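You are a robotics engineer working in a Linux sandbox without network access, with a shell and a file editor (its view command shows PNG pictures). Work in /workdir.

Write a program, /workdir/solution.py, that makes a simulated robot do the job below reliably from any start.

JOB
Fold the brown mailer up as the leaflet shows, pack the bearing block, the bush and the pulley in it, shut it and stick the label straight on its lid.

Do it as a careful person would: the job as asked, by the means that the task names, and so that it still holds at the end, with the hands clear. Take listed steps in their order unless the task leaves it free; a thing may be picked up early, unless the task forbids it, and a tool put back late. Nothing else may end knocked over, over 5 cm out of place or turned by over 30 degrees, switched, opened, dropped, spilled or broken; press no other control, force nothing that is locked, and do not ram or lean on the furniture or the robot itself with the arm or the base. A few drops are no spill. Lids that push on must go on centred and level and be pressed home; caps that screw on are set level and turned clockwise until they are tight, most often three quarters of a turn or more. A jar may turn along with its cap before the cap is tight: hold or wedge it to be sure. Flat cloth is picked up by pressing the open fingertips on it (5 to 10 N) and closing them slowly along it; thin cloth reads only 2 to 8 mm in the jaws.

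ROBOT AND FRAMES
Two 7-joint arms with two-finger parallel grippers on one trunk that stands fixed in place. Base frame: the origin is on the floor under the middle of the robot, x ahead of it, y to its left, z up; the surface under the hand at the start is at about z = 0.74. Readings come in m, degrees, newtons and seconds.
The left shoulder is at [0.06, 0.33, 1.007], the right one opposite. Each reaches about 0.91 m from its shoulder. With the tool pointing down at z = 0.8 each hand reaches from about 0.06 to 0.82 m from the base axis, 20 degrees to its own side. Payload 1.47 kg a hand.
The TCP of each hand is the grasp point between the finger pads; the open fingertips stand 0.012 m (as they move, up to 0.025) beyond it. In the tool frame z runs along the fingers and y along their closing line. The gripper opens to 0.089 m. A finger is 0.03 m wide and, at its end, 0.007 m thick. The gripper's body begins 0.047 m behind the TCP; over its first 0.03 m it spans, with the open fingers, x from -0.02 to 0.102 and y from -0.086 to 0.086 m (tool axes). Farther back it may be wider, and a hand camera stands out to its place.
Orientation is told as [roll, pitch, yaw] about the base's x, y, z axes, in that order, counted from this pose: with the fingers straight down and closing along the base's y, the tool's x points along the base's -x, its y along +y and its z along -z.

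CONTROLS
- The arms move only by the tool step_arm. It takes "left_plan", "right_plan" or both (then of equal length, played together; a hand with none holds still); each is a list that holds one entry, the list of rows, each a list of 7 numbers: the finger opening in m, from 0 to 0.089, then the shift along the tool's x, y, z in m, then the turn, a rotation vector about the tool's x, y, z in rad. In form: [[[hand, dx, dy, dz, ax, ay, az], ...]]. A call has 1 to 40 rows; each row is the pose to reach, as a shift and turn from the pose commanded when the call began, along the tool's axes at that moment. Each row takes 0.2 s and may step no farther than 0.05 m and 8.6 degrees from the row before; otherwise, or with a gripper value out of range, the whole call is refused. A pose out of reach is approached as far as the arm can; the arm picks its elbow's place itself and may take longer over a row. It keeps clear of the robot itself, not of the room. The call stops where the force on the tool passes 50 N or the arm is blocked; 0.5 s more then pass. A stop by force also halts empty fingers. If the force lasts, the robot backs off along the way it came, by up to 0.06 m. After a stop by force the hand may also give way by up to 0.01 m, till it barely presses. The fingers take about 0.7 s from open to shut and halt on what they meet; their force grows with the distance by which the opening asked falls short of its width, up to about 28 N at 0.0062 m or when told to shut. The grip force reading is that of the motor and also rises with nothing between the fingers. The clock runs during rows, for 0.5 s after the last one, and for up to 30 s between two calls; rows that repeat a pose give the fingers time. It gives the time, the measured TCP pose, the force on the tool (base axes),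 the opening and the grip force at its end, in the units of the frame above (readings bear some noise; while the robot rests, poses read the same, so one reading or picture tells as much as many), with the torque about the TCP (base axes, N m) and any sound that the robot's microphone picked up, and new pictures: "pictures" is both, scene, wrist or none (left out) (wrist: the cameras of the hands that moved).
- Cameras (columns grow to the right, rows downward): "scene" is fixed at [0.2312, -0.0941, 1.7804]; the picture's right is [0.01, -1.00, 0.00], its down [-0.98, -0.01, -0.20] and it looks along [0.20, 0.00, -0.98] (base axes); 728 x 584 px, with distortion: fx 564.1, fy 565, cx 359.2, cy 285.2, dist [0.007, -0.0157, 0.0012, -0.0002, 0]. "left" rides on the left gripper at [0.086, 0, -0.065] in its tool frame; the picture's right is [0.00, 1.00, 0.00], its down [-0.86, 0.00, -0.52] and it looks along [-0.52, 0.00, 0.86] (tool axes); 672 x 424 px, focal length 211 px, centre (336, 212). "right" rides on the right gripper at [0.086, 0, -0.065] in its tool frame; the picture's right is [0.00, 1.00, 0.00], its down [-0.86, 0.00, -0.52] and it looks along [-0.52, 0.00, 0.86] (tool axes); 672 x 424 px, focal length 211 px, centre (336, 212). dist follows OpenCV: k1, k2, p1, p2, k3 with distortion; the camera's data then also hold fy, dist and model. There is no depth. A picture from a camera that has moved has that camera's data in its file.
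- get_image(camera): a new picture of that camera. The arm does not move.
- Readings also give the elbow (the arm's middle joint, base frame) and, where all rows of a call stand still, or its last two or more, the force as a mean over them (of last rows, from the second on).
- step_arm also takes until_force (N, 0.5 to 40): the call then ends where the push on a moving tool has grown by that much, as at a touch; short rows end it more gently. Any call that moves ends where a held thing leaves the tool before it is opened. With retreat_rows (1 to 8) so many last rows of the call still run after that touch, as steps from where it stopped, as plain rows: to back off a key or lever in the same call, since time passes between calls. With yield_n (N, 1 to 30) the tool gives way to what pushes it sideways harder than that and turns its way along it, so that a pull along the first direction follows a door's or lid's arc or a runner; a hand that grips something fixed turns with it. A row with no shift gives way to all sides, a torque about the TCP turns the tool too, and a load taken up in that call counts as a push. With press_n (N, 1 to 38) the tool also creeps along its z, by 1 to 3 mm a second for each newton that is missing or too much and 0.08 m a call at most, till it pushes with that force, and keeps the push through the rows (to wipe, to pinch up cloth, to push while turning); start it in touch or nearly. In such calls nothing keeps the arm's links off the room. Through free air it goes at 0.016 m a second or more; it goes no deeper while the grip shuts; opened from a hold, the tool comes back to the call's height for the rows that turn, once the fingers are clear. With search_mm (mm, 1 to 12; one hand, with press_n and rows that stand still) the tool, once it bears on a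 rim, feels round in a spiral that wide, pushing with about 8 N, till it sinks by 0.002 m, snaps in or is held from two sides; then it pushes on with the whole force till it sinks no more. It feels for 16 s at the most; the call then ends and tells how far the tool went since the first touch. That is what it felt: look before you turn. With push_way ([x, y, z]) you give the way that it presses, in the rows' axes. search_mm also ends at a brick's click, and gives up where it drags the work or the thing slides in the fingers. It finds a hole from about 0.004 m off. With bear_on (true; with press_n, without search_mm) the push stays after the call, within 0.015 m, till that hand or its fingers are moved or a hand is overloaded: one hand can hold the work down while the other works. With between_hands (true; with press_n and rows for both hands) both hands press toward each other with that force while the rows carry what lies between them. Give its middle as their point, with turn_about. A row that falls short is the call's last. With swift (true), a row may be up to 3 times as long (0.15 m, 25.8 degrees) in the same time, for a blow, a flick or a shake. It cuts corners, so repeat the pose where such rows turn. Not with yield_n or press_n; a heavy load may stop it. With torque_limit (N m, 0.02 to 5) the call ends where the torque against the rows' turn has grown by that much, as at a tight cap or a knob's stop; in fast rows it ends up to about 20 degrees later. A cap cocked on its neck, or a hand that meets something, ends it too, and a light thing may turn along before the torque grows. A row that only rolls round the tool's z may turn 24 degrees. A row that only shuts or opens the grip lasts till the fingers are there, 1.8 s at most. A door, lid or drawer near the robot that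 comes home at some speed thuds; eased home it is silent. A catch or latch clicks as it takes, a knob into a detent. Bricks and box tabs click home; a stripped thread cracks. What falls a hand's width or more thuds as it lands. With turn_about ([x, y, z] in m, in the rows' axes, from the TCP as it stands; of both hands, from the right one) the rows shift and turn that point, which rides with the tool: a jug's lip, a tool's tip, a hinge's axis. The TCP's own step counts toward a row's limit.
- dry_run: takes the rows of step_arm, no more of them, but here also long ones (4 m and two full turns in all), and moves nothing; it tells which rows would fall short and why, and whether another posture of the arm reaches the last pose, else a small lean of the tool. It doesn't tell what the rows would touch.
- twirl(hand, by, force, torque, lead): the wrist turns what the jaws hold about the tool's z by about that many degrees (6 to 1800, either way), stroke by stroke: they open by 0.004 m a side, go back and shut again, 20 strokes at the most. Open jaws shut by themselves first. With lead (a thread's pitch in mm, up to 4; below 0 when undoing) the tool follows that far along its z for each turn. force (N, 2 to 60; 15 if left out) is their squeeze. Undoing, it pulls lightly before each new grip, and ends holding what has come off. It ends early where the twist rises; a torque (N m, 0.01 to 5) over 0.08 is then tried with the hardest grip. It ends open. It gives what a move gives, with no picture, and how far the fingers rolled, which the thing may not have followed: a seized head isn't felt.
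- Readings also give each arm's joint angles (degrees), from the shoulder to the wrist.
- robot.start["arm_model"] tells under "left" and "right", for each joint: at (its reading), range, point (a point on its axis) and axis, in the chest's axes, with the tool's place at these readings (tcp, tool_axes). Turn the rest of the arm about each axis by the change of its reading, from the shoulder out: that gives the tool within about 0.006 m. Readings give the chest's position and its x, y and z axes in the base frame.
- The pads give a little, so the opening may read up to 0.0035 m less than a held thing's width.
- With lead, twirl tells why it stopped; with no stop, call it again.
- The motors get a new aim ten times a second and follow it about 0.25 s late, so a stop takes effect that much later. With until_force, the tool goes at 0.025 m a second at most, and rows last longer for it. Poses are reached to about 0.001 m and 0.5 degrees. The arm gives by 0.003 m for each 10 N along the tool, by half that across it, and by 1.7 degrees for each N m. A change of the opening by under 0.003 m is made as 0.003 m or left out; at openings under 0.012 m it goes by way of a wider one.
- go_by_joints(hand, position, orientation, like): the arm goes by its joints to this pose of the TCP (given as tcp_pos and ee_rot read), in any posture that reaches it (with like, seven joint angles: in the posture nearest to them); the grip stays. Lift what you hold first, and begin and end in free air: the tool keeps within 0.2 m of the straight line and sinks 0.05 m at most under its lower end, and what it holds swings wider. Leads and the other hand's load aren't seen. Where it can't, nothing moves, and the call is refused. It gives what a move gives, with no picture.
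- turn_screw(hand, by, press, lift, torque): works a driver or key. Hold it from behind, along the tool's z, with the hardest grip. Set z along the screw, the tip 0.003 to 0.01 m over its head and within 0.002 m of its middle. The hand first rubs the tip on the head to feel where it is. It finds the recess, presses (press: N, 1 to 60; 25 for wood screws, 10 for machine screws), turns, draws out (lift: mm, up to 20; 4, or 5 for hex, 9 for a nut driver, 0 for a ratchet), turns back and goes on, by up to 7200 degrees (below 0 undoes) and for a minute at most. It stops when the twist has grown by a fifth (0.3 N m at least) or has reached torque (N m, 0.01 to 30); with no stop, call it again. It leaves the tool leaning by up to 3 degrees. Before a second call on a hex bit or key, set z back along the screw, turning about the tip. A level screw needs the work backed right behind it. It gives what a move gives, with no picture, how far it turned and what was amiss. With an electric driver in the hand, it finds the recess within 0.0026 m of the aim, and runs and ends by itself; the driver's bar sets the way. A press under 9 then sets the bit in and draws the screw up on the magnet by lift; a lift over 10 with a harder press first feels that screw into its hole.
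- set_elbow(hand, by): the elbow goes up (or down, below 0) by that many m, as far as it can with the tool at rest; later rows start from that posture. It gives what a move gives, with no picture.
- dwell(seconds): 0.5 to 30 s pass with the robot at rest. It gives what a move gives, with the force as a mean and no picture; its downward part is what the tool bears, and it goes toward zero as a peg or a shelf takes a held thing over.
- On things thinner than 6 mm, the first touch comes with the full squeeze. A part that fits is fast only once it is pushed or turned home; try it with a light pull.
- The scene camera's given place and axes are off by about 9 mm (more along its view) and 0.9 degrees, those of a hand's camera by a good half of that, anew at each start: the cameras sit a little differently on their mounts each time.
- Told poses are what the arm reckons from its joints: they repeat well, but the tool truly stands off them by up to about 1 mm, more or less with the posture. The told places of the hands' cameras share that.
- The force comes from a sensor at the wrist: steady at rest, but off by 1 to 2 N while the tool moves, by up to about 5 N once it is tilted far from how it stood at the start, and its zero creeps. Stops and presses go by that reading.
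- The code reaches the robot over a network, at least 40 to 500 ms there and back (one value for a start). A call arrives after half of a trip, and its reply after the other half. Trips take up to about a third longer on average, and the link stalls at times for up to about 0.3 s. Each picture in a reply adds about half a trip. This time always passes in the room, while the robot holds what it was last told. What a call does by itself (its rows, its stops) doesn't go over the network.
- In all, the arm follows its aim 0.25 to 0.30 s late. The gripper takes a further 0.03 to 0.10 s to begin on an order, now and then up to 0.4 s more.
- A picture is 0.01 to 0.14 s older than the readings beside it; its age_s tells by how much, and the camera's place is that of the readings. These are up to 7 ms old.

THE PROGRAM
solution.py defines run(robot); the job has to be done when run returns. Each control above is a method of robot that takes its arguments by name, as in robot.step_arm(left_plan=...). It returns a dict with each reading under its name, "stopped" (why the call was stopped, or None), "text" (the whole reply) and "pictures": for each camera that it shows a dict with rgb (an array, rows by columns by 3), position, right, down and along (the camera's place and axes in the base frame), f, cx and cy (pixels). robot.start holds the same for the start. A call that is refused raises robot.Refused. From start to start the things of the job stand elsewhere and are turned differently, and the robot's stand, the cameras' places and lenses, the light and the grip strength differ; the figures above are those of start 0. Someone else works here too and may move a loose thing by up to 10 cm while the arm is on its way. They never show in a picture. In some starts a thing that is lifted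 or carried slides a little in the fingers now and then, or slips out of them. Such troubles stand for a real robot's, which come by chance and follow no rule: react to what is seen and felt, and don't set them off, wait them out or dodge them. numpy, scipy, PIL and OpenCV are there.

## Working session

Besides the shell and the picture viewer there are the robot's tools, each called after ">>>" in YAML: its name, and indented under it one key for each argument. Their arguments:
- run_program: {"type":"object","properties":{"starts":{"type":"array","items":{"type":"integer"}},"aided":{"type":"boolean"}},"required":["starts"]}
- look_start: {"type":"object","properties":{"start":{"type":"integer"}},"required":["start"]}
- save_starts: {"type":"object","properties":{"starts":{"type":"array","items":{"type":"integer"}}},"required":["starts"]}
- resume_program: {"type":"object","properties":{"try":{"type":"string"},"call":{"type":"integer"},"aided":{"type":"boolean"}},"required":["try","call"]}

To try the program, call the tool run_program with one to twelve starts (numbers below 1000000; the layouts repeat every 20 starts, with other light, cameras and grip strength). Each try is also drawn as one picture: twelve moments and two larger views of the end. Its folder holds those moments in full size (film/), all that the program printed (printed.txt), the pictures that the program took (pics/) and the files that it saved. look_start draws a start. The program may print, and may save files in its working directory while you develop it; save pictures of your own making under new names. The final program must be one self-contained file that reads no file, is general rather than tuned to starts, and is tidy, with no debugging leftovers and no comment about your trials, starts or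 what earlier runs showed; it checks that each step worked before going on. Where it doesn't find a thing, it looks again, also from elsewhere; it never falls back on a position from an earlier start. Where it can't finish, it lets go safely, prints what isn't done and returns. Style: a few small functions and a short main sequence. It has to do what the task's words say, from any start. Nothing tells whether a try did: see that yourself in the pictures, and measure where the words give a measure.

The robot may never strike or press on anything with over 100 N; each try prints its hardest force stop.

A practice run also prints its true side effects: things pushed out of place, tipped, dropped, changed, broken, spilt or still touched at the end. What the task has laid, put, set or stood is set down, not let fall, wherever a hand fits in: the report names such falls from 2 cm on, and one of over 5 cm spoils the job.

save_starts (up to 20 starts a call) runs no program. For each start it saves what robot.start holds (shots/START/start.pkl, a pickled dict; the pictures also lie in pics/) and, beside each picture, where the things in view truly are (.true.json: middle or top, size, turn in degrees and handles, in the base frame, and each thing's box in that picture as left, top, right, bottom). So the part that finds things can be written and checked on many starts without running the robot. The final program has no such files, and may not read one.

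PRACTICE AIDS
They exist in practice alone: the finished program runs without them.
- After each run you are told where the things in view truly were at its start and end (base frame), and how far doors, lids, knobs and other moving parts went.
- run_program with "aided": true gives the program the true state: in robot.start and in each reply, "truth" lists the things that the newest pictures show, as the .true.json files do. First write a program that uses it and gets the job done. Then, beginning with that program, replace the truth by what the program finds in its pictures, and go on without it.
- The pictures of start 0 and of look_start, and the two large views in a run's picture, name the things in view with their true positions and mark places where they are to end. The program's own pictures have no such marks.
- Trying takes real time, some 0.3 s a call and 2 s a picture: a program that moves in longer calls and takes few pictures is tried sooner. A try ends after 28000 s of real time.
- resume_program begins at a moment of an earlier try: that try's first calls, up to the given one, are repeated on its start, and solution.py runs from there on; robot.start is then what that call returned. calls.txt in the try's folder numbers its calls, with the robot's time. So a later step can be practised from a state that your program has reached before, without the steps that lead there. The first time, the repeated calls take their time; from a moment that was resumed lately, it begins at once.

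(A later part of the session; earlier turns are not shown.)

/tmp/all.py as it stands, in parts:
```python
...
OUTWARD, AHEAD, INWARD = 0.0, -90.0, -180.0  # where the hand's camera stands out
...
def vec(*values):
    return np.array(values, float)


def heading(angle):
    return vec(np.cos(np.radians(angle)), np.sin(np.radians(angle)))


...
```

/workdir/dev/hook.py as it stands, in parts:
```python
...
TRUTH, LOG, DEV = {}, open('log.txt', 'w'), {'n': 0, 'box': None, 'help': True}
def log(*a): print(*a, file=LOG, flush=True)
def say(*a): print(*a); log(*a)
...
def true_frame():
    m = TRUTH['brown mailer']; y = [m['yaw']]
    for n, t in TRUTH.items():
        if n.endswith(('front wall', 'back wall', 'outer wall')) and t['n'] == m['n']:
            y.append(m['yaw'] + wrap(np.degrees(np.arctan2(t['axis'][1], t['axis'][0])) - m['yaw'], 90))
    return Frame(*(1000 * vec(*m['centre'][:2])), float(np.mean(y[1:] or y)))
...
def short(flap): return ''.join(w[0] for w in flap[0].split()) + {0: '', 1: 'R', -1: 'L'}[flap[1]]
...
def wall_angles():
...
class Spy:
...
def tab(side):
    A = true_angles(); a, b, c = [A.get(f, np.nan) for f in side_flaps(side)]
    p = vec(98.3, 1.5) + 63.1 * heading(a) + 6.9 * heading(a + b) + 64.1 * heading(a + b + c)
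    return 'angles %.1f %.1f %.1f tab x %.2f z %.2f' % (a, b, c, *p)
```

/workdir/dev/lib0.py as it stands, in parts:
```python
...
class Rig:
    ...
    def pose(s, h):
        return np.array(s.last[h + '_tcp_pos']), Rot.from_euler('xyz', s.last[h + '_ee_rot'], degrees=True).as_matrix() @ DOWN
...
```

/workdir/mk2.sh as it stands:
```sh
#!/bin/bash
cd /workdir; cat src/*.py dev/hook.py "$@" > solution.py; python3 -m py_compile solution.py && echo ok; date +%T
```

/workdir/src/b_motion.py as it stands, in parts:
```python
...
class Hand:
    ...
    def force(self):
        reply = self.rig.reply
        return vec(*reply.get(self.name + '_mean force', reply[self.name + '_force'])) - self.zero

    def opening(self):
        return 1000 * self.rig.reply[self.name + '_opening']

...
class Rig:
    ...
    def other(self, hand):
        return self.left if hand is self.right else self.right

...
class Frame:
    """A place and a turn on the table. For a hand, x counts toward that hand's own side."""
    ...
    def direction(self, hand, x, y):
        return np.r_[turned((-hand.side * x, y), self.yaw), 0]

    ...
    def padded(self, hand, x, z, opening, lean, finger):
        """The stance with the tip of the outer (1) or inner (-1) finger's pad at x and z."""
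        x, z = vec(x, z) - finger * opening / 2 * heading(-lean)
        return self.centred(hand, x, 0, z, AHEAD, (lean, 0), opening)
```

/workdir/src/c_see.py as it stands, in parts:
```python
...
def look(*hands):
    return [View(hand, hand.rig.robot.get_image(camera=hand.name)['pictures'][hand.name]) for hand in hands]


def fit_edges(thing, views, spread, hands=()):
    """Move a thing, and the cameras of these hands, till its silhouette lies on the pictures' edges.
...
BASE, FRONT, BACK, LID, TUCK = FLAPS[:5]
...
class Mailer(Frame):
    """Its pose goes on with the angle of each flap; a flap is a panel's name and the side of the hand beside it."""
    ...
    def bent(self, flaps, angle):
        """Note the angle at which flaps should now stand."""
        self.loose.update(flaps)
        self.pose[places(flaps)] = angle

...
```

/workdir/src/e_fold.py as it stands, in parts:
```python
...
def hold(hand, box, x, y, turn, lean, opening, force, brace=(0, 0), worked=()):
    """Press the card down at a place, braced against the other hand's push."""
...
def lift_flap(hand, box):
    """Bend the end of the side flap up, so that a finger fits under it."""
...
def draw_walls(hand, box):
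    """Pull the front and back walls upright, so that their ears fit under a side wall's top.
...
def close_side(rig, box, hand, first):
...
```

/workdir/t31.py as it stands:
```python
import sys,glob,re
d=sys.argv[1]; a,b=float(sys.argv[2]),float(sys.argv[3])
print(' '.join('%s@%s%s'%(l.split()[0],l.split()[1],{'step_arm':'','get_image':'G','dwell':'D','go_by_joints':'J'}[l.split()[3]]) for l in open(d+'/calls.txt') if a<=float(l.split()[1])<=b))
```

View /workdir/pics/a.png

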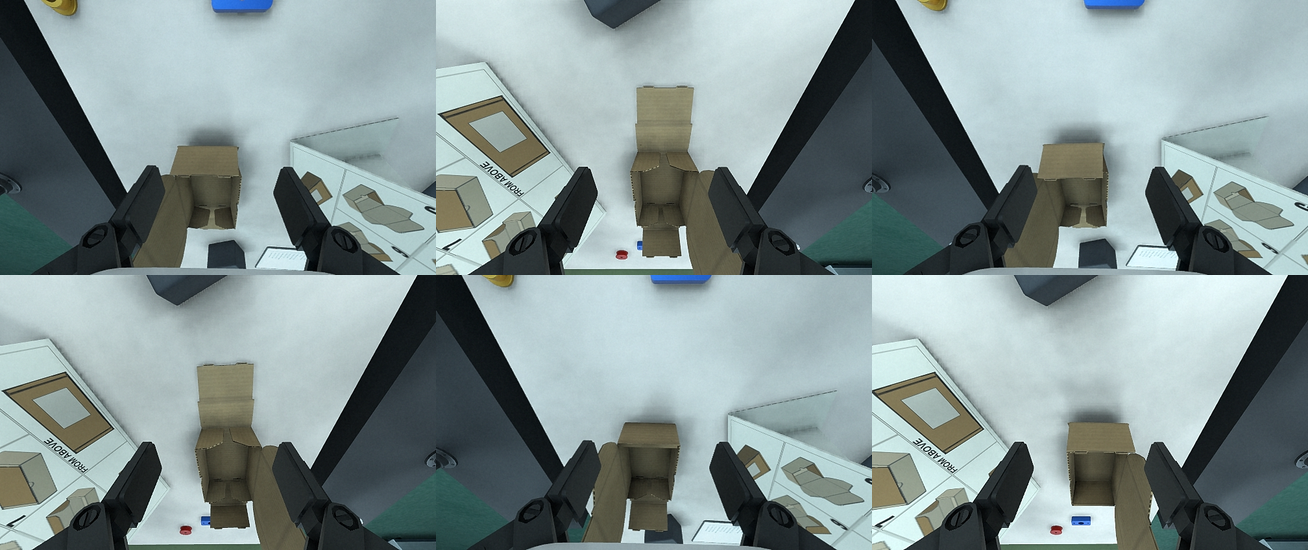

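```bash
cd /workdir; cat dev/hook.py; grep -l close_side dev/*.py | tail -5; f=$(grep -l close_side dev/*.py | sort -V | tail -1); cat $f
```

```text
# ================================================================ development hooks
import sys, pickle, traceback
np.set_printoptions(precision=1, suppress=True, linewidth=200)
TRUTH, LOG, DEV = {}, open('log.txt', 'w'), {'n': 0, 'box': None, 'help': True}
def log(*a): print(*a, file=LOG, flush=True)
def say(*a): print(*a); log(*a)
def note(o):
    for t in o.get('truth') or []: TRUTH[t['name']] = dict(t, stamp=o.get('time', DEV['rig'].reply['time']), n=DEV['n'])
def true_frame():
    m = TRUTH['brown mailer']; y = [m['yaw']]
    for n, t in TRUTH.items():
        if n.endswith(('front wall', 'back wall', 'outer wall')) and t['n'] == m['n']:
            y.append(m['yaw'] + wrap(np.degrees(np.arctan2(t['axis'][1], t['axis'][0])) - m['yaw'], 90))
    return Frame(*(1000 * vec(*m['centre'][:2])), float(np.mean(y[1:] or y)))
def true_name(flap):
    return 'brown mailer ' + {0: '', 1: 'left ', -1: 'right '}[flap[1]] + {'ridge': 'wall top', 'tuck': 'tuck flap', 'wing': 'lid wing'}.get(flap[0], flap[0])
def short(flap): return ''.join(w[0] for w in flap[0].split()) + {0: '', 1: 'R', -1: 'L'}[flap[1]]
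def true_angles(recent=2):
    return {f: TRUTH[true_name(f)]['now'] for f in FLAPS if true_name(f) in TRUTH and 'now' in TRUTH[true_name(f)] and TRUTH[true_name(f)]['n'] >= DEV['n'] - recent}
def wall_angles():
    out = {}
    for wall, ear, way in ((FRONT, 'front ear', -1), (BACK, 'back ear', 1)):
        for side in (1, -1):
            t = TRUTH.get(true_name((ear, side)))
            if t and t['n'] >= DEV['n'] - 2:
                c = 1000 * vec(*t['centre']); y = way * true_frame().local(c[:2])[1] - 54; z = c[2] - TABLE - 1.5
                out[wall] = np.degrees(np.arctan2(z, y) - np.arctan2(24 * np.sin(np.radians(t['now'])), 31))
    return out
def where():
    names = [f.name for f in traceback.extract_stack()][::-1]
    return '<'.join([n for n in names if n not in ('where', 'go', 'play', 'together', 'call', '<lambda>', '<listcomp>', 'work', 'step', 'locate_', 'moved', 'insist', 'insist_', 'wrapped')][:2])
class Spy:
    def __init__(self, robot): self.robot, self.start, self.Refused = robot, robot.start, robot.Refused
    def __getattr__(self, name):
        def call(**kw):
            o = getattr(self.robot, name)(**kw); DEV['n'] += 1; note(o)
            if name == 'get_image': DEV.setdefault('pics', []).append(DEV['n'])
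            return o
        return call
STATES = {}
def state():
    rig, box = DEV['rig'], DEV['box']; parts, label, edge = DEV['things']
    return dict(k=DEV['k'], n=DEV['n'], pose=box.pose.copy(), loose=set(box.loose), clicks=rig.clicks, hands=[(h.mount.copy(), h.white, h.stance.copy(), h.zero.copy()) for h in rig.hands],
                parts={n: p.pose.copy() for n, p in parts.items()}, label=label.pose.copy(), edge=edge, truth=dict(TRUTH))
def keep():
    if 'things' in DEV: STATES[DEV['n']] = state()
def restore(rig, box):
    box.pose[:] = RESUME['pose']; box.loose = set(RESUME['loose']); DEV['n'] = RESUME['n']; rig.clicks = RESUME['clicks']
    for h, (mount, white, stance, zero) in zip(rig.hands, RESUME['hands']): h.mount, h.white, h.stance, h.zero = mount, white, stance, zero
_play = Rig.play
def play(self, plans, **kw):
    try: return _play(self, plans, **kw)
    finally:
        o = self.reply; box = DEV['box']; keep()
        extra = [e for e in o['text'].split('chest axes')[1].split('\n')[1:] if e.strip() and not e.startswith(('pictures', 'truth', 'stops so far')) and 'joints allow' not in e and 'as much as was asked' not in e]
        for h in plans:
            m = h.measured(); F = h.force(); s = vec(-h.side, 1); b = box or Frame(0, 0, 0); q = o[h.name + '_joint angles']
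            log('%d t=%.0f %s %s tip %s %.1f err %s F %s %.1f op %.1f q3 %.0f q7 %.0f' % (DEV['n'], o['time'], where(), h.name[0], (b.local(m[:2]) * s), m[2] - TABLE, np.r_[turned((m - h.stance)[:2], -b.yaw) * s, (m - h.stance)[2]], turned(F[:2], -b.yaw) * s, F[2], h.opening(), q[2], q[6]), ' | '.join(extra)[:200])
Rig.play = play
def dump(views, tag, **more):
    rig = DEV['rig']
    pickle.dump(dict(views=[dict(hand=v.hand.name, pic=v.raw, stances=v.stances, openings=v.openings) for v in views], truth=dict(TRUTH), n=DEV['n'], tag=tag,
                     mounts=[h.mount.copy() for h in rig.hands], whites=[h.white for h in rig.hands], **more), open('v%03d.pkl' % DEV['n'], 'wb'))
_init = View.__init__
def init(self, hand, picture):
    _init(self, hand, picture)
    self.raw = dict({k: v for k, v in picture.items() if k != 'rgb'}, png=cv2.imencode('.png', picture['rgb'])[1].tobytes())
    self.stances = [h.stance.copy() for h in hand.rig.hands]; self.openings = [h.opening() for h in hand.rig.hands]
View.__init__ = init
_fit = fit_edges
def fit_edges(thing, views, spread, hands=()):
    DEV['share'] = r = _fit(thing, views, spread, hands)
    if hands:
        dump(views, 'survey', pose=thing.pose.copy()); DEV['box'] = thing
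        if TRUTH: t = true_frame(); say('survey err', thing.origin - t.origin, '%.1f' % wrap(thing.yaw - t.yaw), np.round(r, 2).tolist(), *[h.mount for h in hands])
    return r
_locate = Mailer.locate
def locate_(self, views, worked=(), turn=36):
    dump(views, where(), pose=self.pose.copy(), loose=set(self.loose), worked=list(worked))
    seen = _locate(self, views, worked, turn); fail = not seen
    line = '%d t=%.0f LOOK %s %s' % (DEV['n'], DEV['rig'].reply['time'], where(), np.round(DEV['share'], 2).tolist())
    if not TRUTH:
        (log if seen else say)(line, self.pose)
        return seen
    t = true_frame(); A = {**wall_angles(), **true_angles()}; err = np.r_[t.local(self.origin), wrap(self.yaw - t.yaw)]
    bad = fail or TRUTH['brown mailer']['tilt'] < 5 and np.abs(err[:2]).max() > 2.5 or abs(err[2]) > 1.3 or any(abs(self[f] - A[f]) > 10 for f in worked if f in A)
    (say if bad else log)(line, 'BAD' if bad else '', 'at', t.pose, 'tilt', TRUTH['brown mailer']['tilt'], 'err', err, ' '.join('%s=%.0f/%.0f' % (short(f), self[f], A.get(f, -99)) for f in FLAPS if f in self.loose or abs(A.get(f, self[f]) - self[f]) > 3))
    return seen
Mailer.locate = locate_
_find_part = find_part
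def find_part(views, name, z=8.0):
    f = _find_part(views, name, z); dump(views, 'part', name=name, z=z)
    if name in TRUTH:
        t = TRUTH[name]; c = 1000 * vec(*t['centre'])
        log('%d PART %s %s true %s tilt %s' % (DEV['n'], where(), name, c, t['tilt']), 'inbox', DEV['box'].local(c[:2]), 'err', None if f is None else np.r_[f.origin - c[:2], wrap(f.yaw - t['yaw'] - 90, 180)])
    return f
_find_label = find_label
def find_label(views, edge):
    f = _find_label(views, edge); dump(views, 'label', edge=edge)
    if 'label' in TRUTH:
        t = TRUTH['label']; c = 1000 * vec(*t['centre'])
        log('%d LABEL edge %.0f true %s' % (DEV['n'], edge, c), np.round(DEV['share'], 2).tolist(), 'err', None if f is None else np.r_[f.origin - c[:2], wrap(f.yaw - t['yaw'], 180)])
    return f
_fits = Label.fits
def fits(self, views, *a, **k):
    before = self.pose.copy(); r = _fits(self, views, *a, **k); dump(views, 'fits', pose=before)
    line = '%d FITS %s %s from %s by %s' % (DEV['n'], where(), np.round(DEV['share'], 2).tolist(), before, np.r_[Frame(*before).local(self.origin), (self.pose - before)[2:]])
    if 'label' in TRUTH:
        t = TRUTH['label']; c = 1000 * vec(*t['centre'])
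        line += ' err %s' % np.r_[-self.local(c[:2]), wrap(self.yaw - t['yaw'], 180), self.pose[3] + TABLE - c[2]]
    (log if r else say)(line)
    return r
Label.fits = fits
_insist = insist
RESUME = None
DEV['k'] = 0
def insist(rig, box, what, *rest, **kw):
    DEV['k'] += 1
    if RESUME and DEV['k'] < RESUME['k']: return
    if RESUME and DEV['k'] == RESUME['k']: restore(rig, box)
    DEV.setdefault('steps', []).append('%s@%d' % (what.split()[-2][:3] + what.split()[-1][:4], DEV['n']))
    log('=====', what, DEV['n'])
    keep()
    return _insist(rig, box, what, *rest, **kw)
_prepare = prepare
def prepare(rig):
    if RESUME:
        DEV['k'] = 1; DEV['box'] = Mailer(0, 0, 0)
        r = DEV['box'], {n: Frame(*p) for n, p in RESUME['parts'].items()}, Label(*RESUME['label'][:3], 75.5, 0), RESUME['edge']
        if rig.reply.get('truth') is not None or AIDED: TRUTH.update(RESUME['truth'])
    else: r = _prepare(rig)
    DEV['things'] = r[1:]
    return r
_Rig = Rig.__init__
def rig_init(self, robot):
    DEV['rig'] = self; _Rig(self, robot); note(robot.start)
Rig.__init__ = rig_init
def peek(tag, cams=('scene', 'left', 'right')):
    for c in cams: DEV['rig'].robot.get_image(camera=c)
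    A = {**wall_angles(), **true_angles(len(cams) - 1)}
    say('   %d %s' % (DEV['n'], tag), ' '.join('%s=%.1f' % (short(f), a) for f, a in A.items() if abs(a) > 6), 'box', true_frame().pose, 'clicks', DEV['rig'].clicks)
_run = run
def report():
    pickle.dump(STATES, open('states.pkl', 'wb'))
    say('steps', ' '.join(DEV.get('steps', [])), 'end@%d' % DEV['n'])
    if TRUTH and 'label' in TRUTH:
        b = true_frame(); t = TRUTH['label']
        say('label', b.local(1000 * vec(*t['centre'][:2])), 'yaw %.0f' % wrap(t['yaw'] - b.yaw, 180), t['foot_top_z'])
def run(robot):
    try:
        if 'experiment' in globals():
            rig = Rig(Spy(robot)); box, parts, label, edge = prepare(rig); restore(rig, box); DEV['k'] = RESUME['k']
            experiment(rig, box, parts, label, edge)
        else: _run(Spy(robot))
    except Exception: say(''.join(traceback.format_exc().splitlines(True)[-5:]))
    report()
def tab(side):
    A = true_angles(); a, b, c = [A.get(f, np.nan) for f in side_flaps(side)]
    p = vec(98.3, 1.5) + 63.1 * heading(a) + 6.9 * heading(a + b) + 64.1 * heading(a + b + c)
    return 'angles %.1f %.1f %.1f tab x %.2f z %.2f' % (a, b, c, *p)
dev/x7.py
def experiment(rig, box, parts, label, edge):
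    box.bent(side_flaps(-1), 50)
    hand = rig.left
    hand.go(np.r_[hand.measured()[:6], 40] + vec(0, 0, 8, 0, 0, 0, 0), hand.shifted(z=TABLE + 45 - hand.stance[2], opening=89), step=8)
    peek('open', ('scene',))
    inspect(rig, box, side_flaps(-1)[:1] + [FRONT, BACK])
    close_side(rig, box, rig.left, first=True)
    close_side(rig, box, rig.right, first=False)
```

```bash
cd /workdir; cat > dev/x227.py <<'E'
def run(robot):
    rig = Rig(Spy(robot))
    for c in ('scene', 'left', 'right'): rig.robot.get_image(camera=c)
    t = true_frame(); box = DEV['box'] = Mailer(*t.pose); box.home = Frame(*t.pose)
    box.bent([FRONT, BACK], 85); box.bent([(e, s) for e in ('front ear', 'back ear') for s in (1, -1)], 80)
    views = look(*rig.hands)
    fit_edges(box, views, np.r_[1, 1, 0.3, 8 * (box.pose[3:] > 0)], rig.hands)
    _go = Hand.go
    def go(self, *a, **k):
        r = _go(self, *a, **k)
        w = [f.name for f in traceback.extract_stack()]
        if 'roll_side' in w or 'raise_side' in w or 'flatten_side' in w or 'seat_side' in w:
            rig.robot.get_image(camera=rig.other(self).name); log('     ', tab(self.side), true_frame().pose, {short(f): round(a) for f, a in wall_angles().items()}, rig.clicks)
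        return r
    Hand.go = go
    try:
        close_side(rig, box, rig.left, first=True)
        close_side(rig, box, rig.right, first=False)
    except Trouble as e: say(e)
E
./mk2.sh dev/x227.py
```

```text
ok
03:33:18
```

>>> resume_program:
  try: "169_start91"
  call: 185
  aided: true

```text
start 91: the program ran to its end; ended at 808 s after 237 calls; force stops 1, the hardest at 50 N; side effects: none; picture: runs/170_start91/film.png
truly, at the start (base frame, m): brown mailer middle [0.422, 0.001, 0.741], turned -145.0 degrees; bearing block middle [0.544, 0.201, 0.748], turned 149.0 degrees; brown mailer inside top [0.424, -0.002, 0.743], turned -145.0 degrees; bush middle [0.281, 0.262, 0.748], turned -123.0 degrees; pulley middle [0.616, 0.336, 0.748], turned -85.0 degrees; label middle [0.469, -0.401, 0.815], turned -66.0 degrees; brown mailer back wall middle [0.471, -0.069, 0.741], turned to -0.0 degrees (shut 90.0, open 0.0); brown mailer lid middle [0.52, -0.137, 0.741], turned to -0.0 degrees (shut 90.0, open 0.0); brown mailer right back ear middle [0.374, -0.136, 0.741], turned to 0.0 degrees (shut 90.0, open 0.0); brown mailer right lid wing middle [0.43, -0.201, 0.741], turned to 0.0 degrees (shut 90.0, open 0.0); brown mailer left front ear middle [0.47, 0.138, 0.741], turned to -0.0 degrees (shut 90.0, open 0.0); brown mailer right outer wall middle [0.316, -0.074, 0.741], turned to -0.0 degrees (shut 90.0, open 0.0); brown mailer tuck flap middle [0.566, -0.203, 0.741], turned to -0.0 degrees (shut 90.0, open 0.0); brown mailer front wall middle [0.373, 0.071, 0.741], turned to 0.0 degrees (shut 90.0, open 0.0); brown mailer right wall top middle [0.287, -0.094, 0.741], turned to 0.0 degrees (shut 90.0, open 0.0); brown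 mailer left lid wing middle [0.61, -0.074, 0.741], turned to 0.0 degrees (shut 90.0, open 0.0)
truly, at the end (base frame, m): brown mailer middle [0.456, 0.012, 0.741], turned 94.0 degrees; bearing block middle [0.513, 0.36, 0.748], turned 180.0 degrees; brown mailer inside top [0.452, 0.012, 0.743], turned 94.0 degrees; bush middle [0.278, 0.36, 0.748], turned -123.0 degrees; pulley middle [0.62, 0.45, 0.748], turned -85.0 degrees; label middle [0.469, -0.401, 0.815], turned -66.0 degrees; brown mailer left lid wing middle [0.408, -0.102, 0.857], turned to -0.7 degrees (shut 90.0, open 0.0); brown mailer right lid wing middle [0.392, 0.118, 0.857], turned to 1.0 degrees (shut 90.0, open 0.0); brown mailer left wall top middle [0.463, -0.083, 0.805], turned to 86.9 degrees (shut 90.0, open 0.0); brown mailer right wall top middle [0.449, 0.107, 0.805], turned to 84.1 degrees (shut 90.0, open 0.0); brown mailer left outer wall middle [0.464, -0.086, 0.773], turned to 89.6 degrees (shut 90.0, open 0.0); brown mailer right front ear middle [0.479, 0.109, 0.772], turned to 89.5 degrees (shut 90.0, open 0.0); brown mailer right outer wall middle [0.448, 0.111, 0.773], turned to 89.6 degrees (shut 90.0, open 0.0); brown mailer left inner wall middle [0.463, -0.079, 0.774], turned to 92.4 degrees (shut 90.0, open 0.0); brown mailer left front ear middle [0.494, -0.08, 0.772], turned to 89.5 degrees (shut 90.0, open 0.0); brown mailer left back ear middle [0.433, -0.085, 0.772], turned to 89.5 degrees (shut 90.0, open 0.0)
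truly, parts that move: brown mailer back wall turns from 90 (shut) to 0 (open) degrees: -0 at the start, -0 to 142.6 on the way, 89.3 at the end; brown mailer lid turns from 90 (shut) to 0 (open) degrees: -0 at the start, -7.6 to 1.4 on the way, -0.9 at the end; brown mailer right back ear turns from 90 (shut) to 0 (open) degrees: 0 at the start, -13.6 to 164.1 on the way, 89.5 at the end; brown mailer right lid wing turns from 90 (shut) to 0 (open) degrees: 0 at the start, 0 to 1.5 on the way, 1 at the end; brown mailer left front ear turns from 90 (shut) to 0 (open) degrees: -0 at the start, -8.2 to 163.9 on the way, 89.5 at the end; brown mailer right outer wall turns from 90 (shut) to 0 (open) degrees: -0 at the start, -0 to 90.4 on the way, 89.6 at the end; brown mailer tuck flap turns from 90 (shut) to 0 (open) degrees: -0 at the start, -0 to -0 on the way, -0 at the end; brown mailer front wall turns from 90 (shut) to 0 (open) degrees: 0 at the start, 0 to 140.4 on the way, 89.3 at the end
survey err [0.2 0.1] -0.0 [0.38, 0.78] [-1.3  3.6  3.5 -0.2 -0.1 -0.2] [ 2.5  0.4  7.2 -0.4  0.1 -0. ]
7 t=413 LOOK confirm<draw_walls [0.05] BAD at [466.   5.  90.] tilt 0 err [ 0.1 -0.2 -0. ] fw=84/83 bw=83/83 feR=76/85 feL=78/85 beR=82/84 beL=81/-99 owL=0/40 rL=0/5 iwL=0/51
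20 t=435 LOOK confirm<hold [0.07] BAD at [466.   5.  90.] tilt 0 err [ 0.1 -0.2 -0. ] fw=84/84 bw=83/84 feR=76/84 feL=78/85 beR=82/83 beL=81/-99 iwL=0/51
lock a side wall: the fingertips found no hold
lock a side wall: the tabs did not click
116 t=604 LOOK confirm<draw_walls [0.47] BAD at [462.    6.   93.4] tilt 0 err [ 3.4 -0.6 -0.2] fw=86/84 bw=83/84 feR=66/82 feL=78/85 beR=78/81 beL=81/-99 owL=45/41 iwL=48/64
129 t=626 LOOK confirm<hold [0.49] BAD at [462.    6.   93.4] tilt 0 err [ 4.4 -0.8 -0.3] fw=86/84 bw=83/84 feR=65/80 feL=79/85 beR=78/80 beL=81/-99 iwL=48/64
lock a side wall: the arm was stopped: stopped in row 3 (right hand): the force on the tool passed its limit at 50 N (the readings are from after the stop); the commanded pose is now the measured one
154 t=670 LOOK confirm<draw_walls [0.53] BAD at [456.   12.   94.6] tilt 0 err [ 2.5 -1.6  0.2] fw=86/84 bw=81/83 feR=48/80 feL=79/85 beR=79/80 beL=81/-99 rL=8/5 iwL=57/70
167 t=692 LOOK confirm<hold [0.5] BAD at [456.   13.   95.1] tilt 0 err [ 3.5 -2.4 -0.3] fw=87/84 bw=82/84 feR=49/78 feL=79/85 beR=79/78 beL=81/-99 iwL=57/70
```

```bash
cd /workdir; python3 t31.py runs/169_start91 300 400; grep -n "seat_side\|flatten\|raise_side\|angles" runs/170_start91/log.txt | cut -c1-190 | sed -n 1,50p
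```

```text
129@301.2 130@305.0 131@305.1G 132@305.4G 133@310.7 134@312.1 135@314.4 136@315.9 137@316.1G 138@323.8 139@326.2 140@331.3 141@333.8 142@334.9 143@336.5 144@337.8 145@341.5 146@341.7G 147@342.0G 148@344.9 149@345.1G 150@347.2 151@348.6 152@349.9 153@351.2 154@352.5 155@353.8 156@355.2 157@358.3 158@360.6 159@361.7 160@364.1 161@365.6 162@365.7G 163@369.3 164@371.2 165@372.8 166@374.2 167@375.5 168@376.8 169@378.1 170@379.4 171@381.8 172@382.9 173@383.8 174@385.5 175@391.8 176@396.3 177@398.0 178@399.4
46:50 t=489 raise_side<close_side l tip [165.3   0.6] 58.0 err [0.5 0.6 0.6] F [ 1.4 -1.6] 0.8 op 74.5 q3 -13 q7 -51 
47:      angles 44.8 5.9 56.1 tab x 128.92 z 112.67 [466.    5.   90.6] {'fw': 84, 'bw': 85} 0
48:52 t=495 raise_side<close_side l tip [81.4  0.7] 42.6 err [0.1 0.7 5.6] F [2.3 2.2] 9.0 op 62.1 q3 -16 q7 27 
49:      angles 76.3 9.3 99.9 tab x 49.97 z 63.54 [466.    5.   90.6] {'fw': 84, 'bw': 84} 0
50:54 t=498 squeeze<flatten_side l tip [86.2 17.7] 34.2 err [-3.3 -8.3  8.2] F [ -4.7 -12. ] 8.9 op 61.5 q3 -11 q7 14 
51:      angles 71.7 nan 105.0 tab x nan z nan [464.    5.   91.7] {'fw': 83, 'bw': 85} 0
52:56 t=501 squeeze<flatten_side l tip [85.2 20.9] 21.6 err [ -4.  -11.1  18. ] F [-0.9 -6. ] 30.2 op 63.2 q3 -11 q7 14 
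53:      angles 73.3 nan 111.8 tab x nan z nan [464.    5.   91.7] {'fw': 84, 'bw': 85} 0
54:58 t=504 squeeze<flatten_side l tip [86.6 25.2] 23.8 err [ 0.1 -0.8 -2.1] F [-2.2 -7.2] -9.0 op 62.1 q3 -11 q7 14 
55:      angles 72.0 nan 108.9 tab x nan z nan [463.    6.   92.3] {'fw': 85, 'bw': 84} 0
56:60 t=505 squeeze<seat_side l tip [91.1 26.1] 25.6 err [-2.9  0.1 -1.3] F [-5.  -6.1] -7.8 op 61.5 q3 -11 q7 14 
57:      angles 68.0 nan 108.1 tab x nan z nan [462.    6.   92.3] {'fw': 85, 'bw': 84} 0
58:62 t=507 squeeze<seat_side l tip [91.2 26. ] 25.7 err [-3.8  0.   1.7] F [-4.9 -3.4] -1.1 op 61.5 q3 -11 q7 14 
59:      angles 67.9 nan 108.1 tab x nan z nan [462.    6.   92.3] {'fw': 85, 'bw': 84} 0
60:64 t=512 squeeze<seat_side l tip [92.1 26. ] 19.3 err [-6.6 -6.  14.6] F [-5.9 -0.5] 25.8 op 65.5 q3 -11 q7 14 
61:      angles 67.4 nan 108.4 tab x nan z nan [462.    6.   92.3] {'fw': 85, 'bw': 85} 0
62:66 t=517 squeeze<seat_side l tip [93.8 25.7] 18.6 err [-5.1 -6.7 14.8] F [-2.4  1.1] 26.9 op 66.1 q3 -11 q7 14 
63:      angles 66.0 nan 108.5 tab x nan z nan [462.    6.   92.3] {'fw': 85, 'bw': 85} 0
64:68 t=519 squeeze<seat_side l tip [93.1 26.9] 25.3 err [-0.9  0.9 -1.7] F [-2.3 -2.8] -6.3 op 64.4 q3 -10 q7 13 
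65:      angles 66.8 nan 103.0 tab x nan z nan [462.    6.   92.3] {'fw': 85, 'bw': 84} 0
66:70 t=521 squeeze<seat_side l tip [95.8 27.1] 24.0 err [0.8 1.1 0. ] F [0.1 1.2] 0.0 op 64.4 q3 -12 q7 13 
67:      angles 64.5 nan 104.6 tab x nan z nan [462.    6.   92.3] {'fw': 85, 'bw': 84} 0
68:72 t=526 squeeze<seat_side l tip [96.1 26.3] 17.7 err [-2.5 -5.7 13. ] F [1.4 4.6] 25.6 op 67.3 q3 -12 q7 12 
69:      angles 63.4 nan 109.4 tab x nan z nan [462.    6.   92.3] {'fw': 85, 'bw': 85} 0
70:74 t=532 squeeze<seat_side l tip [96.6 26. ] 17.3 err [-2.3 -6.5 13.6] F [2.  4.9] 27.9 op 67.6 q3 -12 q7 12 
71:      angles 62.9 nan 109.6 tab x nan z nan [462.    6.   92.3] {'fw': 85, 'bw': 85} 0
72:76 t=534 squeeze<seat_side l tip [94. 27.] 24.7 err [-0.   1.  -2.2] F [-2.1 -1. ] -5.4 op 65.3 q3 -12 q7 13 
73:      angles 66.2 nan 101.8 tab x nan z nan [462.    6.   92.3] {'fw': 84, 'bw': 85} 0
74:78 t=536 squeeze<seat_side l tip [95.8 27. ] 24.0 err [0.8 1.  0.1] F [0.2 2.5] 0.2 op 65.3 q3 -12 q7 13 
75:      angles 64.5 nan 103.0 tab x nan z nan [462.    6.   92.3] {'fw': 84, 'bw': 85} 0
76:80 t=540 squeeze<seat_side l tip [96.7 26. ] 17.9 err [-2.  -6.  13.2] F [1.5 2.6] 24.8 op 67.3 q3 -12 q7 12 
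77:      angles 62.9 nan 108.9 tab x nan z nan [463.    6.   92.3] {'fw': 85, 'bw': 84} 0
78:82 t=546 squeeze<seat_side l tip [96.8 25.7] 17.4 err [-2.1 -6.7 13.6] F [1.6 2.6] 26.9 op 67.6 q3 -11 q7 13 
79:      angles 62.8 nan 109.6 tab x nan z nan [463.    6.   92.3] {'fw': 85, 'bw': 85} 0
80:84 t=549 squeeze<seat_side l tip [93.7 26.9] 24.9 err [-0.3  0.9 -2. ] F [-2.4 -1.6] -6.0 op 65.3 q3 -11 q7 13 
81:      angles 66.1 nan 101.9 tab x nan z nan [463.    6.   92.3] {'fw': 85, 'bw': 84} 0
82:86 t=550 squeeze<seat_side l tip [95.5 27.1] 24.0 err [0.5 1.1 0.1] F [0.5 2.7] 0.9 op 65.3 q3 -11 q7 13 
83:      angles 64.6 nan 102.7 tab x nan z nan [463.    6.   92.3] {'fw': 85, 'bw': 84} 0
84:88 t=555 squeeze<seat_side l tip [97.  26.1] 17.8 err [-1.7 -5.9 13.1] F [1.6 2.3] 24.5 op 67.3 q3 -11 q7 13 
85:      angles 62.8 nan 108.8 tab x nan z nan [463.    6.   92.3] {'fw': 85, 'bw': 84} 0
86:90 t=561 squeeze<seat_side l tip [96.7 25.7] 17.1 err [-2.2 -6.7 13.3] F [1.2 2.3] 26.9 op 67.6 q3 -11 q7 13 
87:      angles 62.7 nan 109.7 tab x nan z nan [463.    6.   92.3] {'fw': 85, 'bw': 84} 0
88:92 t=563 squeeze<seat_side l tip [94.  26.7] 24.6 err [-0.   0.7 -2.4] F [-2.2 -1.8] -6.4 op 65.3 q3 -10 q7 13 
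89:      angles 65.8 nan 101.9 tab x nan z nan [463.    6.   92.9] {'fw': 84, 'bw': 85} 0
90:94 t=565 squeeze<seat_side l tip [96.2 26.9] 23.8 err [ 1.2  0.9 -0.2] F [0.  0.1] -0.8 op 65.3 q3 -10 q7 13 
91:      angles 63.9 nan 102.9 tab x nan z nan [463.    6.   92.9] {'fw': 84, 'bw': 85} 0
92:96 t=569 squeeze<seat_side l tip [96.4 26.1] 17.7 err [-2.2 -5.9 13. ] F [0.8 1. ] 24.7 op 67.6 q3 -10 q7 13 
93:      angles 62.8 nan 108.9 tab x nan z nan [463.    6.   92.9] {'fw': 84, 'bw': 85} 0
94:98 t=574 squeeze<seat_side l tip [96.5 25.8] 17.3 err [-2.4 -6.6 13.5] F [1.2 2.1] 27.1 op 67.6 q3 -10 q7 13 
95:      angles 62.7 nan 109.6 tab x nan z nan [463.    6.   92.9] {'fw': 84, 'bw': 85} 0
```

```bash
cd /workdir; for d in runs/1[4-6]*_start*; do if grep -q "Spy" $d/solution.py; then continue; fi; t=$(grep -v "^The mailer is folded" $d/printed.txt | tr '\n' '|'); echo "$(basename $d): $t"; done | cut -c1-260
```

```text
142_start60: 
142_start63: 
142_start65: stand back: a pose is out of reach|
142_start66: 
142_start67: 
142_start73: 
143_start61: 
143_start62: 
143_start64: lock a side wall: the arm was stopped: stopped in row 9 (left hand): the force on the tool passed its limit at 56 N (the readings are from after the stop); the commanded pose is now the measured one|lock a side wall: the tabs did not click|lay the
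143_start68: 
143_start69: fold the ears in: a pose is out of reach|fold the ears in: a pose is out of reach|fold the ears in: a pose is out of reach|fold the ears in: a pose is out of reach|fold the ears in: a pose is out of reach|Gave up: could not fold the ears in. Not d
143_start70: pack the bearing block: it slipped out|
143_start78: 
158_start71: 
158_start72: lock a side wall: the side flap slid out from under the fingers|lock a side wall: the arm was stopped: stopped in row 6 (right hand): the force on the tool passed its limit at 50 N (the readings are from after the stop); the commanded pose is now 
158_start74: 
158_start84: 
158_start85: lock a side wall: the side flap slid out from under the fingers|
158_start89: 
162_start75: 
162_start76: 
162_start79: 
162_start80: 
162_start81: slide the blank into place: a pose is out of reach|
162_start82: 
162_start83: 
163_start86: pack the bearing block: it slipped out|Gave up: could not pack the bearing block. Not done: pack the parts, shut the lid, stick the label on.|
163_start87: 
163_start88: 
163_start90: 
163_start93: 
163_start97: 
163_start98: lock a side wall: the fingertips found no hold|lock a side wall: the fingertips found no hold|lock a side wall: the fingertips found no hold|lock a side wall: the fingertips found no hold|
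169_start106: 
169_start118: 
169_start91: lock a side wall: the side flap slid out from under the fingers|lock a side wall: the tabs did not click|lock a side wall: the side flap slid out from under the fingers|lock a side wall: the tabs did not click|
169_start92: 
169_start94: 
169_start95: 
169_start96: 
```

```bash
cd /workdir; cat > dev/x228.py <<'E'
def run(robot):
    rig = Rig(Spy(robot))
    for c in ('scene', 'left', 'right'): rig.robot.get_image(camera=c)
    t = true_frame(); box = DEV['box'] = Mailer(*t.pose); box.home = Frame(*t.pose)
    box.bent([FRONT, BACK], 85); box.bent([(e, s) for e in ('front ear', 'back ear') for s in (1, -1)], 80)
    views = look(*rig.hands)
    fit_edges(box, views, np.r_[1, 1, 0.3, 8 * (box.pose[3:] > 0)], rig.hands)
    hand, holder = rig.left, rig.right
    def show(tag): rig.robot.get_image(camera='right'); say(tag, tab(hand.side), true_frame().pose, 'F', hand.force(), 'op %.1f' % hand.opening())
    def outer(x, z, opening=36, lean=20): return box.padded(hand, x, z, opening, lean, 1)
    def rising(angle): return outer(*(vec(98.3, 1.5) + np.interp(angle, (2, 10, 30, 45, 55, 85), (125, 121, 113, 109, 109, 100)) * heading(angle)))
    def over(angle, opening, lean): return outer(*(vec(96.5, 71.3) + 36 * heading(angle)), opening, lean)
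    def inner(x, z, opening, lean=0): return box.padded(hand, x, z, opening, lean, -1)
    try:
        draw_walls(holder, box); hold(holder, box, 35, -6, AHEAD, (8, 0), 20, 30)
        lift_flap(hand, box); show('lifted')
        hand.go(outer(240, 70), outer(236, 6), rest=1)
        hand.go((rising(2), 5), *[(rising(angle), 10) for angle in (10, 20, 30, 45)], *[(rising(angle), 14) for angle in (55, 65, 75, 85, 95, 106)], rest=2); show('risen')
        hand.go(over(150, 36, 25), over(175, 36, 30), step=10); show('over')
        hand.go(over(175, 0, 30), outer(62, 75, 0, 0), step=10); show('shut')
        hand.go(inner(60, 75.5, 58, -3), step=10, rest=3); show('spread')
        r = hand.go(inner(50, 55, 58), step=10, rest=2, until_force=12); show('down1 %s' % r)
        if not r: r = hand.go(inner(60, 37, 42.5), step=10, rest=2, until_force=12); show('down2 %s' % r)
    except Trouble as e: say(e)
E
./mk2.sh dev/x228.py
```

```text
ok
03:47:41
```

>>> resume_program:
  try: "169_start91"
  call: 147
  aided: true

```text
start 91: the program ran to its end; ended at 409 s after 47 calls; force stops 0; side effects: ship box is still touched; ship box right side is still touched; ship box right inner is still touched; ship box left front ear is still touched; picture: runs/171_start91/film.png
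truly, at the start (base frame, m): brown mailer middle [0.422, 0.001, 0.741], turned -145.0 degrees; bearing block middle [0.544, 0.201, 0.748], turned 149.0 degrees; brown mailer inside top [0.424, -0.002, 0.743], turned -145.0 degrees; bush middle [0.281, 0.262, 0.748], turned -123.0 degrees; pulley middle [0.616, 0.336, 0.748], turned -85.0 degrees; label middle [0.469, -0.401, 0.815], turned -66.0 degrees; brown mailer back wall middle [0.471, -0.069, 0.741], turned to -0.0 degrees (shut 90.0, open 0.0); brown mailer lid middle [0.52, -0.137, 0.741], turned to -0.0 degrees (shut 90.0, open 0.0); brown mailer right back ear middle [0.374, -0.136, 0.741], turned to 0.0 degrees (shut 90.0, open 0.0); brown mailer right lid wing middle [0.43, -0.201, 0.741], turned to 0.0 degrees (shut 90.0, open 0.0); brown mailer left front ear middle [0.47, 0.138, 0.741], turned to -0.0 degrees (shut 90.0, open 0.0); brown mailer right outer wall middle [0.316, -0.074, 0.741], turned to -0.0 degrees (shut 90.0, open 0.0); brown mailer tuck flap middle [0.566, -0.203, 0.741], turned to -0.0 degrees (shut 90.0, open 0.0); brown mailer front wall middle [0.373, 0.071, 0.741], turned to 0.0 degrees (shut 90.0, open 0.0); brown mailer right wall top middle [0.287, -0.094, 0.741], turned to 0.0 degrees (shut 90.0, open 0.0); brown mailer left lid wing middle [0.61, -0.074, 0.741], turned to 0.0 degrees (shut 90.0, open 0.0)
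truly, at the end (base frame, m): brown mailer middle [0.466, 0.009, 0.741], turned 90.0 degrees; bearing block middle [0.513, 0.36, 0.748], turned 180.0 degrees; brown mailer inside top [0.462, 0.009, 0.743], turned 90.0 degrees; bush middle [0.278, 0.36, 0.748], turned -123.0 degrees; pulley middle [0.62, 0.45, 0.748], turned -85.0 degrees; label middle [0.469, -0.401, 0.815], turned -66.0 degrees; brown mailer right inner wall middle [0.466, 0.085, 0.791], turned to 119.1 degrees (shut 90.0, open 0.0); brown mailer right wall top middle [0.466, 0.11, 0.808], turned to 13.8 degrees (shut 90.0, open 0.0); brown mailer right outer wall middle [0.466, 0.109, 0.773], turned to 87.4 degrees (shut 90.0, open 0.0); brown mailer right front ear middle [0.499, 0.104, 0.774], turned to 89.1 degrees (shut 90.0, open 0.0); brown mailer right back ear middle [0.432, 0.105, 0.774], turned to 89.0 degrees (shut 90.0, open 0.0); brown mailer left front ear middle [0.499, -0.088, 0.774], turned to 84.2 degrees (shut 90.0, open 0.0); brown mailer left back ear middle [0.432, -0.089, 0.774], turned to 82.8 degrees (shut 90.0, open 0.0); brown mailer front wall middle [0.523, 0.009, 0.773], turned to 84.7 degrees (shut 90.0, open 0.0); brown mailer back wall middle [0.408, 0.009, 0.773], turned to 83.4 degrees (shut 90.0, open 0.0); brown mailer left outer wall middle [0.466, -0.121, 0.742], turned to 0.1 degrees (shut 90.0, open 0.0)
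truly, parts that move: brown mailer back wall turns from 90 (shut) to 0 (open) degrees: -0 at the start, -0 to 142.6 on the way, 83.4 at the end; brown mailer lid turns from 90 (shut) to 0 (open) degrees: -0 at the start, -5.2 to 1.4 on the way, -1 at the end; brown mailer right back ear turns from 90 (shut) to 0 (open) degrees: 0 at the start, -13.6 to 164.1 on the way, 89 at the end; brown mailer right lid wing turns from 90 (shut) to 0 (open) degrees: 0 at the start, 0 to 1.5 on the way, 1.3 at the end; brown mailer left front ear turns from 90 (shut) to 0 (open) degrees: -0 at the start, -8.2 to 163.9 on the way, 84.2 at the end; brown mailer right outer wall turns from 90 (shut) to 0 (open) degrees: -0 at the start, -0 to 87.5 on the way, 87.4 at the end; brown mailer tuck flap turns from 90 (shut) to 0 (open) degrees: -0 at the start, -0 to -0 on the way, -0 at the end; brown mailer front wall turns from 90 (shut) to 0 (open) degrees: 0 at the start, 0 to 140.4 on the way, 84.7 at the end
survey err [0.2 0.1] -0.1 [0.86, 0.87] [-2.   1.   3.8 -0.5 -0.  -0.3] [ 1.9 -0.1  6.3 -0.4  0.  -0.4]
lifted angles 0.0 0.7 14.9 tab x 230.04 z 18.82 [466.   9.  90.] F [-0.3  0.3  0.3] op 24.4
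risen angles 76.8 16.5 53.3 tab x 58.80 z 105.11 [466.   9.  90.] F [0.  0.9 1.7] op 36.0
over angles 78.6 16.0 83.8 tab x 46.14 z 72.02 [466.   9.  90.] F [0.6 0.6 2.2] op 35.7
shut angles 75.4 13.8 86.0 tab x 50.43 z 74.83 [466.   9.  90.] F [-1.5 -0.   1. ] op 0.0
spread angles 75.4 13.1 86.5 tab x 50.53 z 75.05 [466.   9.  90.] F [-0.7 -0.2  0.8] op 57.7
down1 False angles 83.2 13.6 99.4 tab x 43.40 z 53.12 [466.   9.  90.] F [-1.5 -0.1  1. ] op 57.7
down2 False angles 87.4 13.8 119.1 tab x 50.94 z 29.84 [466.   9.  90.] F [-0.9 -0.4  1.6] op 42.3
```

```bash
cd /workdir; python3 - <<'E'
s=open('dev/x228.py').read()
s=s.replace("lift_flap(hand, box); show('lifted')","lift_flap(hand, box); box.pose[:2] += box.direction(hand, DX, 0)[:2]")
s=s.replace("; show('risen')","").replace("; show('shut')","")
i=s.index("        r = hand.go(inner(50, 55, 58)"); j=s.index("    except Trouble")
s=s[:i]+"""        for way in PATH:
            r = hand.go(inner(*way), step=10, rest=2, until_force=12); show('down %s %s' % (way, r))
            if r: break
"""+s[j:]
open('dev/x229.py','w').write(s)
E
echo "DX=-3; PATH=[(55,65,58),(50,55,58),(60,37,42.5)]" > /tmp/e.py; ./mk2.sh /tmp/e.py dev/x229.py
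```

```text
ok
03:54:36
```

>>> resume_program:
  try: "169_start91"
  call: 147
  aided: true

```text
start 91: the program ran to its end; ended at 407 s after 45 calls; force stops 0; side effects: ship box is still touched; ship box right side is still touched; ship box right inner is still touched; ship box left front ear is still touched; picture: runs/172_start91/film.png
truly, at the start (base frame, m): brown mailer middle [0.422, 0.001, 0.741], turned -145.0 degrees; bearing block middle [0.544, 0.201, 0.748], turned 149.0 degrees; brown mailer inside top [0.424, -0.002, 0.743], turned -145.0 degrees; bush middle [0.281, 0.262, 0.748], turned -123.0 degrees; pulley middle [0.616, 0.336, 0.748], turned -85.0 degrees; label middle [0.469, -0.401, 0.815], turned -66.0 degrees; brown mailer back wall middle [0.471, -0.069, 0.741], turned to -0.0 degrees (shut 90.0, open 0.0); brown mailer lid middle [0.52, -0.137, 0.741], turned to -0.0 degrees (shut 90.0, open 0.0); brown mailer right back ear middle [0.374, -0.136, 0.741], turned to 0.0 degrees (shut 90.0, open 0.0); brown mailer right lid wing middle [0.43, -0.201, 0.741], turned to 0.0 degrees (shut 90.0, open 0.0); brown mailer left front ear middle [0.47, 0.138, 0.741], turned to -0.0 degrees (shut 90.0, open 0.0); brown mailer right outer wall middle [0.316, -0.074, 0.741], turned to -0.0 degrees (shut 90.0, open 0.0); brown mailer tuck flap middle [0.566, -0.203, 0.741], turned to -0.0 degrees (shut 90.0, open 0.0); brown mailer front wall middle [0.373, 0.071, 0.741], turned to 0.0 degrees (shut 90.0, open 0.0); brown mailer right wall top middle [0.287, -0.094, 0.741], turned to 0.0 degrees (shut 90.0, open 0.0); brown mailer left lid wing middle [0.61, -0.074, 0.741], turned to 0.0 degrees (shut 90.0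, open 0.0)
truly, at the end (base frame, m): brown mailer middle [0.466, 0.009, 0.741], turned 90.0 degrees; bearing block middle [0.513, 0.36, 0.748], turned 180.0 degrees; brown mailer inside top [0.462, 0.009, 0.743], turned 90.0 degrees; bush middle [0.278, 0.36, 0.748], turned -123.0 degrees; pulley middle [0.62, 0.45, 0.748], turned -85.0 degrees; label middle [0.469, -0.401, 0.815], turned -66.0 degrees; brown mailer right inner wall middle [0.466, 0.082, 0.791], turned to 117.4 degrees (shut 90.0, open 0.0); brown mailer right wall top middle [0.466, 0.106, 0.808], turned to 13.5 degrees (shut 90.0, open 0.0); brown mailer right outer wall middle [0.466, 0.107, 0.773], turned to 90.3 degrees (shut 90.0, open 0.0); brown mailer right front ear middle [0.499, 0.104, 0.774], turned to 89.9 degrees (shut 90.0, open 0.0); brown mailer right back ear middle [0.432, 0.104, 0.774], turned to 89.9 degrees (shut 90.0, open 0.0); brown mailer left front ear middle [0.499, -0.088, 0.774], turned to 84.9 degrees (shut 90.0, open 0.0); brown mailer left back ear middle [0.432, -0.088, 0.774], turned to 83.6 degrees (shut 90.0, open 0.0); brown mailer front wall middle [0.523, 0.009, 0.773], turned to 84.4 degrees (shut 90.0, open 0.0); brown mailer back wall middle [0.408, 0.009, 0.773], turned to 83.6 degrees (shut 90.0, open 0.0); brown mailer left outer wall middle [0.466, -0.121, 0.742], turned to 0.1 degrees (shut 90.0, open 0.0)
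truly, parts that move: brown mailer back wall turns from 90 (shut) to 0 (open) degrees: -0 at the start, -0 to 91.9 on the way, 83.6 at the end; brown mailer lid turns from 90 (shut) to 0 (open) degrees: -0 at the start, -4.3 to 0.8 on the way, -1.1 at the end; brown mailer right back ear turns from 90 (shut) to 0 (open) degrees: 0 at the start, 0 to 89.9 on the way, 89.9 at the end; brown mailer right lid wing turns from 90 (shut) to 0 (open) degrees: 0 at the start, 0 to 1.4 on the way, 1.3 at the end; brown mailer left front ear turns from 90 (shut) to 0 (open) degrees: -0 at the start, -0 to 86.3 on the way, 84.9 at the end; brown mailer right outer wall turns from 90 (shut) to 0 (open) degrees: -0 at the start, -0 to 90.3 on the way, 90.3 at the end; brown mailer tuck flap turns from 90 (shut) to 0 (open) degrees: -0 at the start, -0 to -0 on the way, -0 at the end; brown mailer front wall turns from 90 (shut) to 0 (open) degrees: 0 at the start, 0 to 92.5 on the way, 84.4 at the end
survey err [0.2 0.1] -0.2 [0.85, 0.86] [-1.9  0.8  3.7 -0.5 -0.  -0.2] [ 1.9 -0.2  6.1 -0.3  0.  -0.3]
over angles 83.4 16.6 79.3 tab x 40.26 z 71.76 [466.   9.  90.] F [1.  0.5 2.5] op 35.1
spread angles 83.9 12.8 79.5 tab x 40.24 z 75.34 [466.   9.  90.] F [-0.4 -0.6  1.3] op 57.7
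down (55, 65, 58) False angles 87.8 13.7 86.4 tab x 35.85 z 62.50 [466.   9.  90.] F [-1.9 -0.7  1.4] op 58.0
down (50, 55, 58) False angles 90.3 13.9 94.3 tab x 35.49 z 50.95 [466.   9.  90.] F [-0.7 -0.1  1.1] op 58.0
down (60, 37, 42.5) False angles 90.3 13.5 117.4 tab x 48.09 z 29.08 [466.   9.  90.] F [-0.2  0.4  2.3] op 42.3
```

```bash
cd /workdir; sed -e 's/vec(96.5, 71.3) + 36 \* heading/vec(92.5, 71.3) + 36 * heading/; s/outer(62, 75, 0, 0)/outer(58, 75, 0, 0)/; s/inner(60, 75.5, 58, -3)/inner(56, 75.5, 58, -3)/' dev/x229.py > dev/x230.py; diff dev/x229.py dev/x230.py | grep -c '^>'; echo "DX=-3.5; PATH=[(50,55,58),(60,37,42.5)]" > /tmp/e.py; ./mk2.sh /tmp/e.py dev/x230.py
```

```text
3
ok
03:56:57
```

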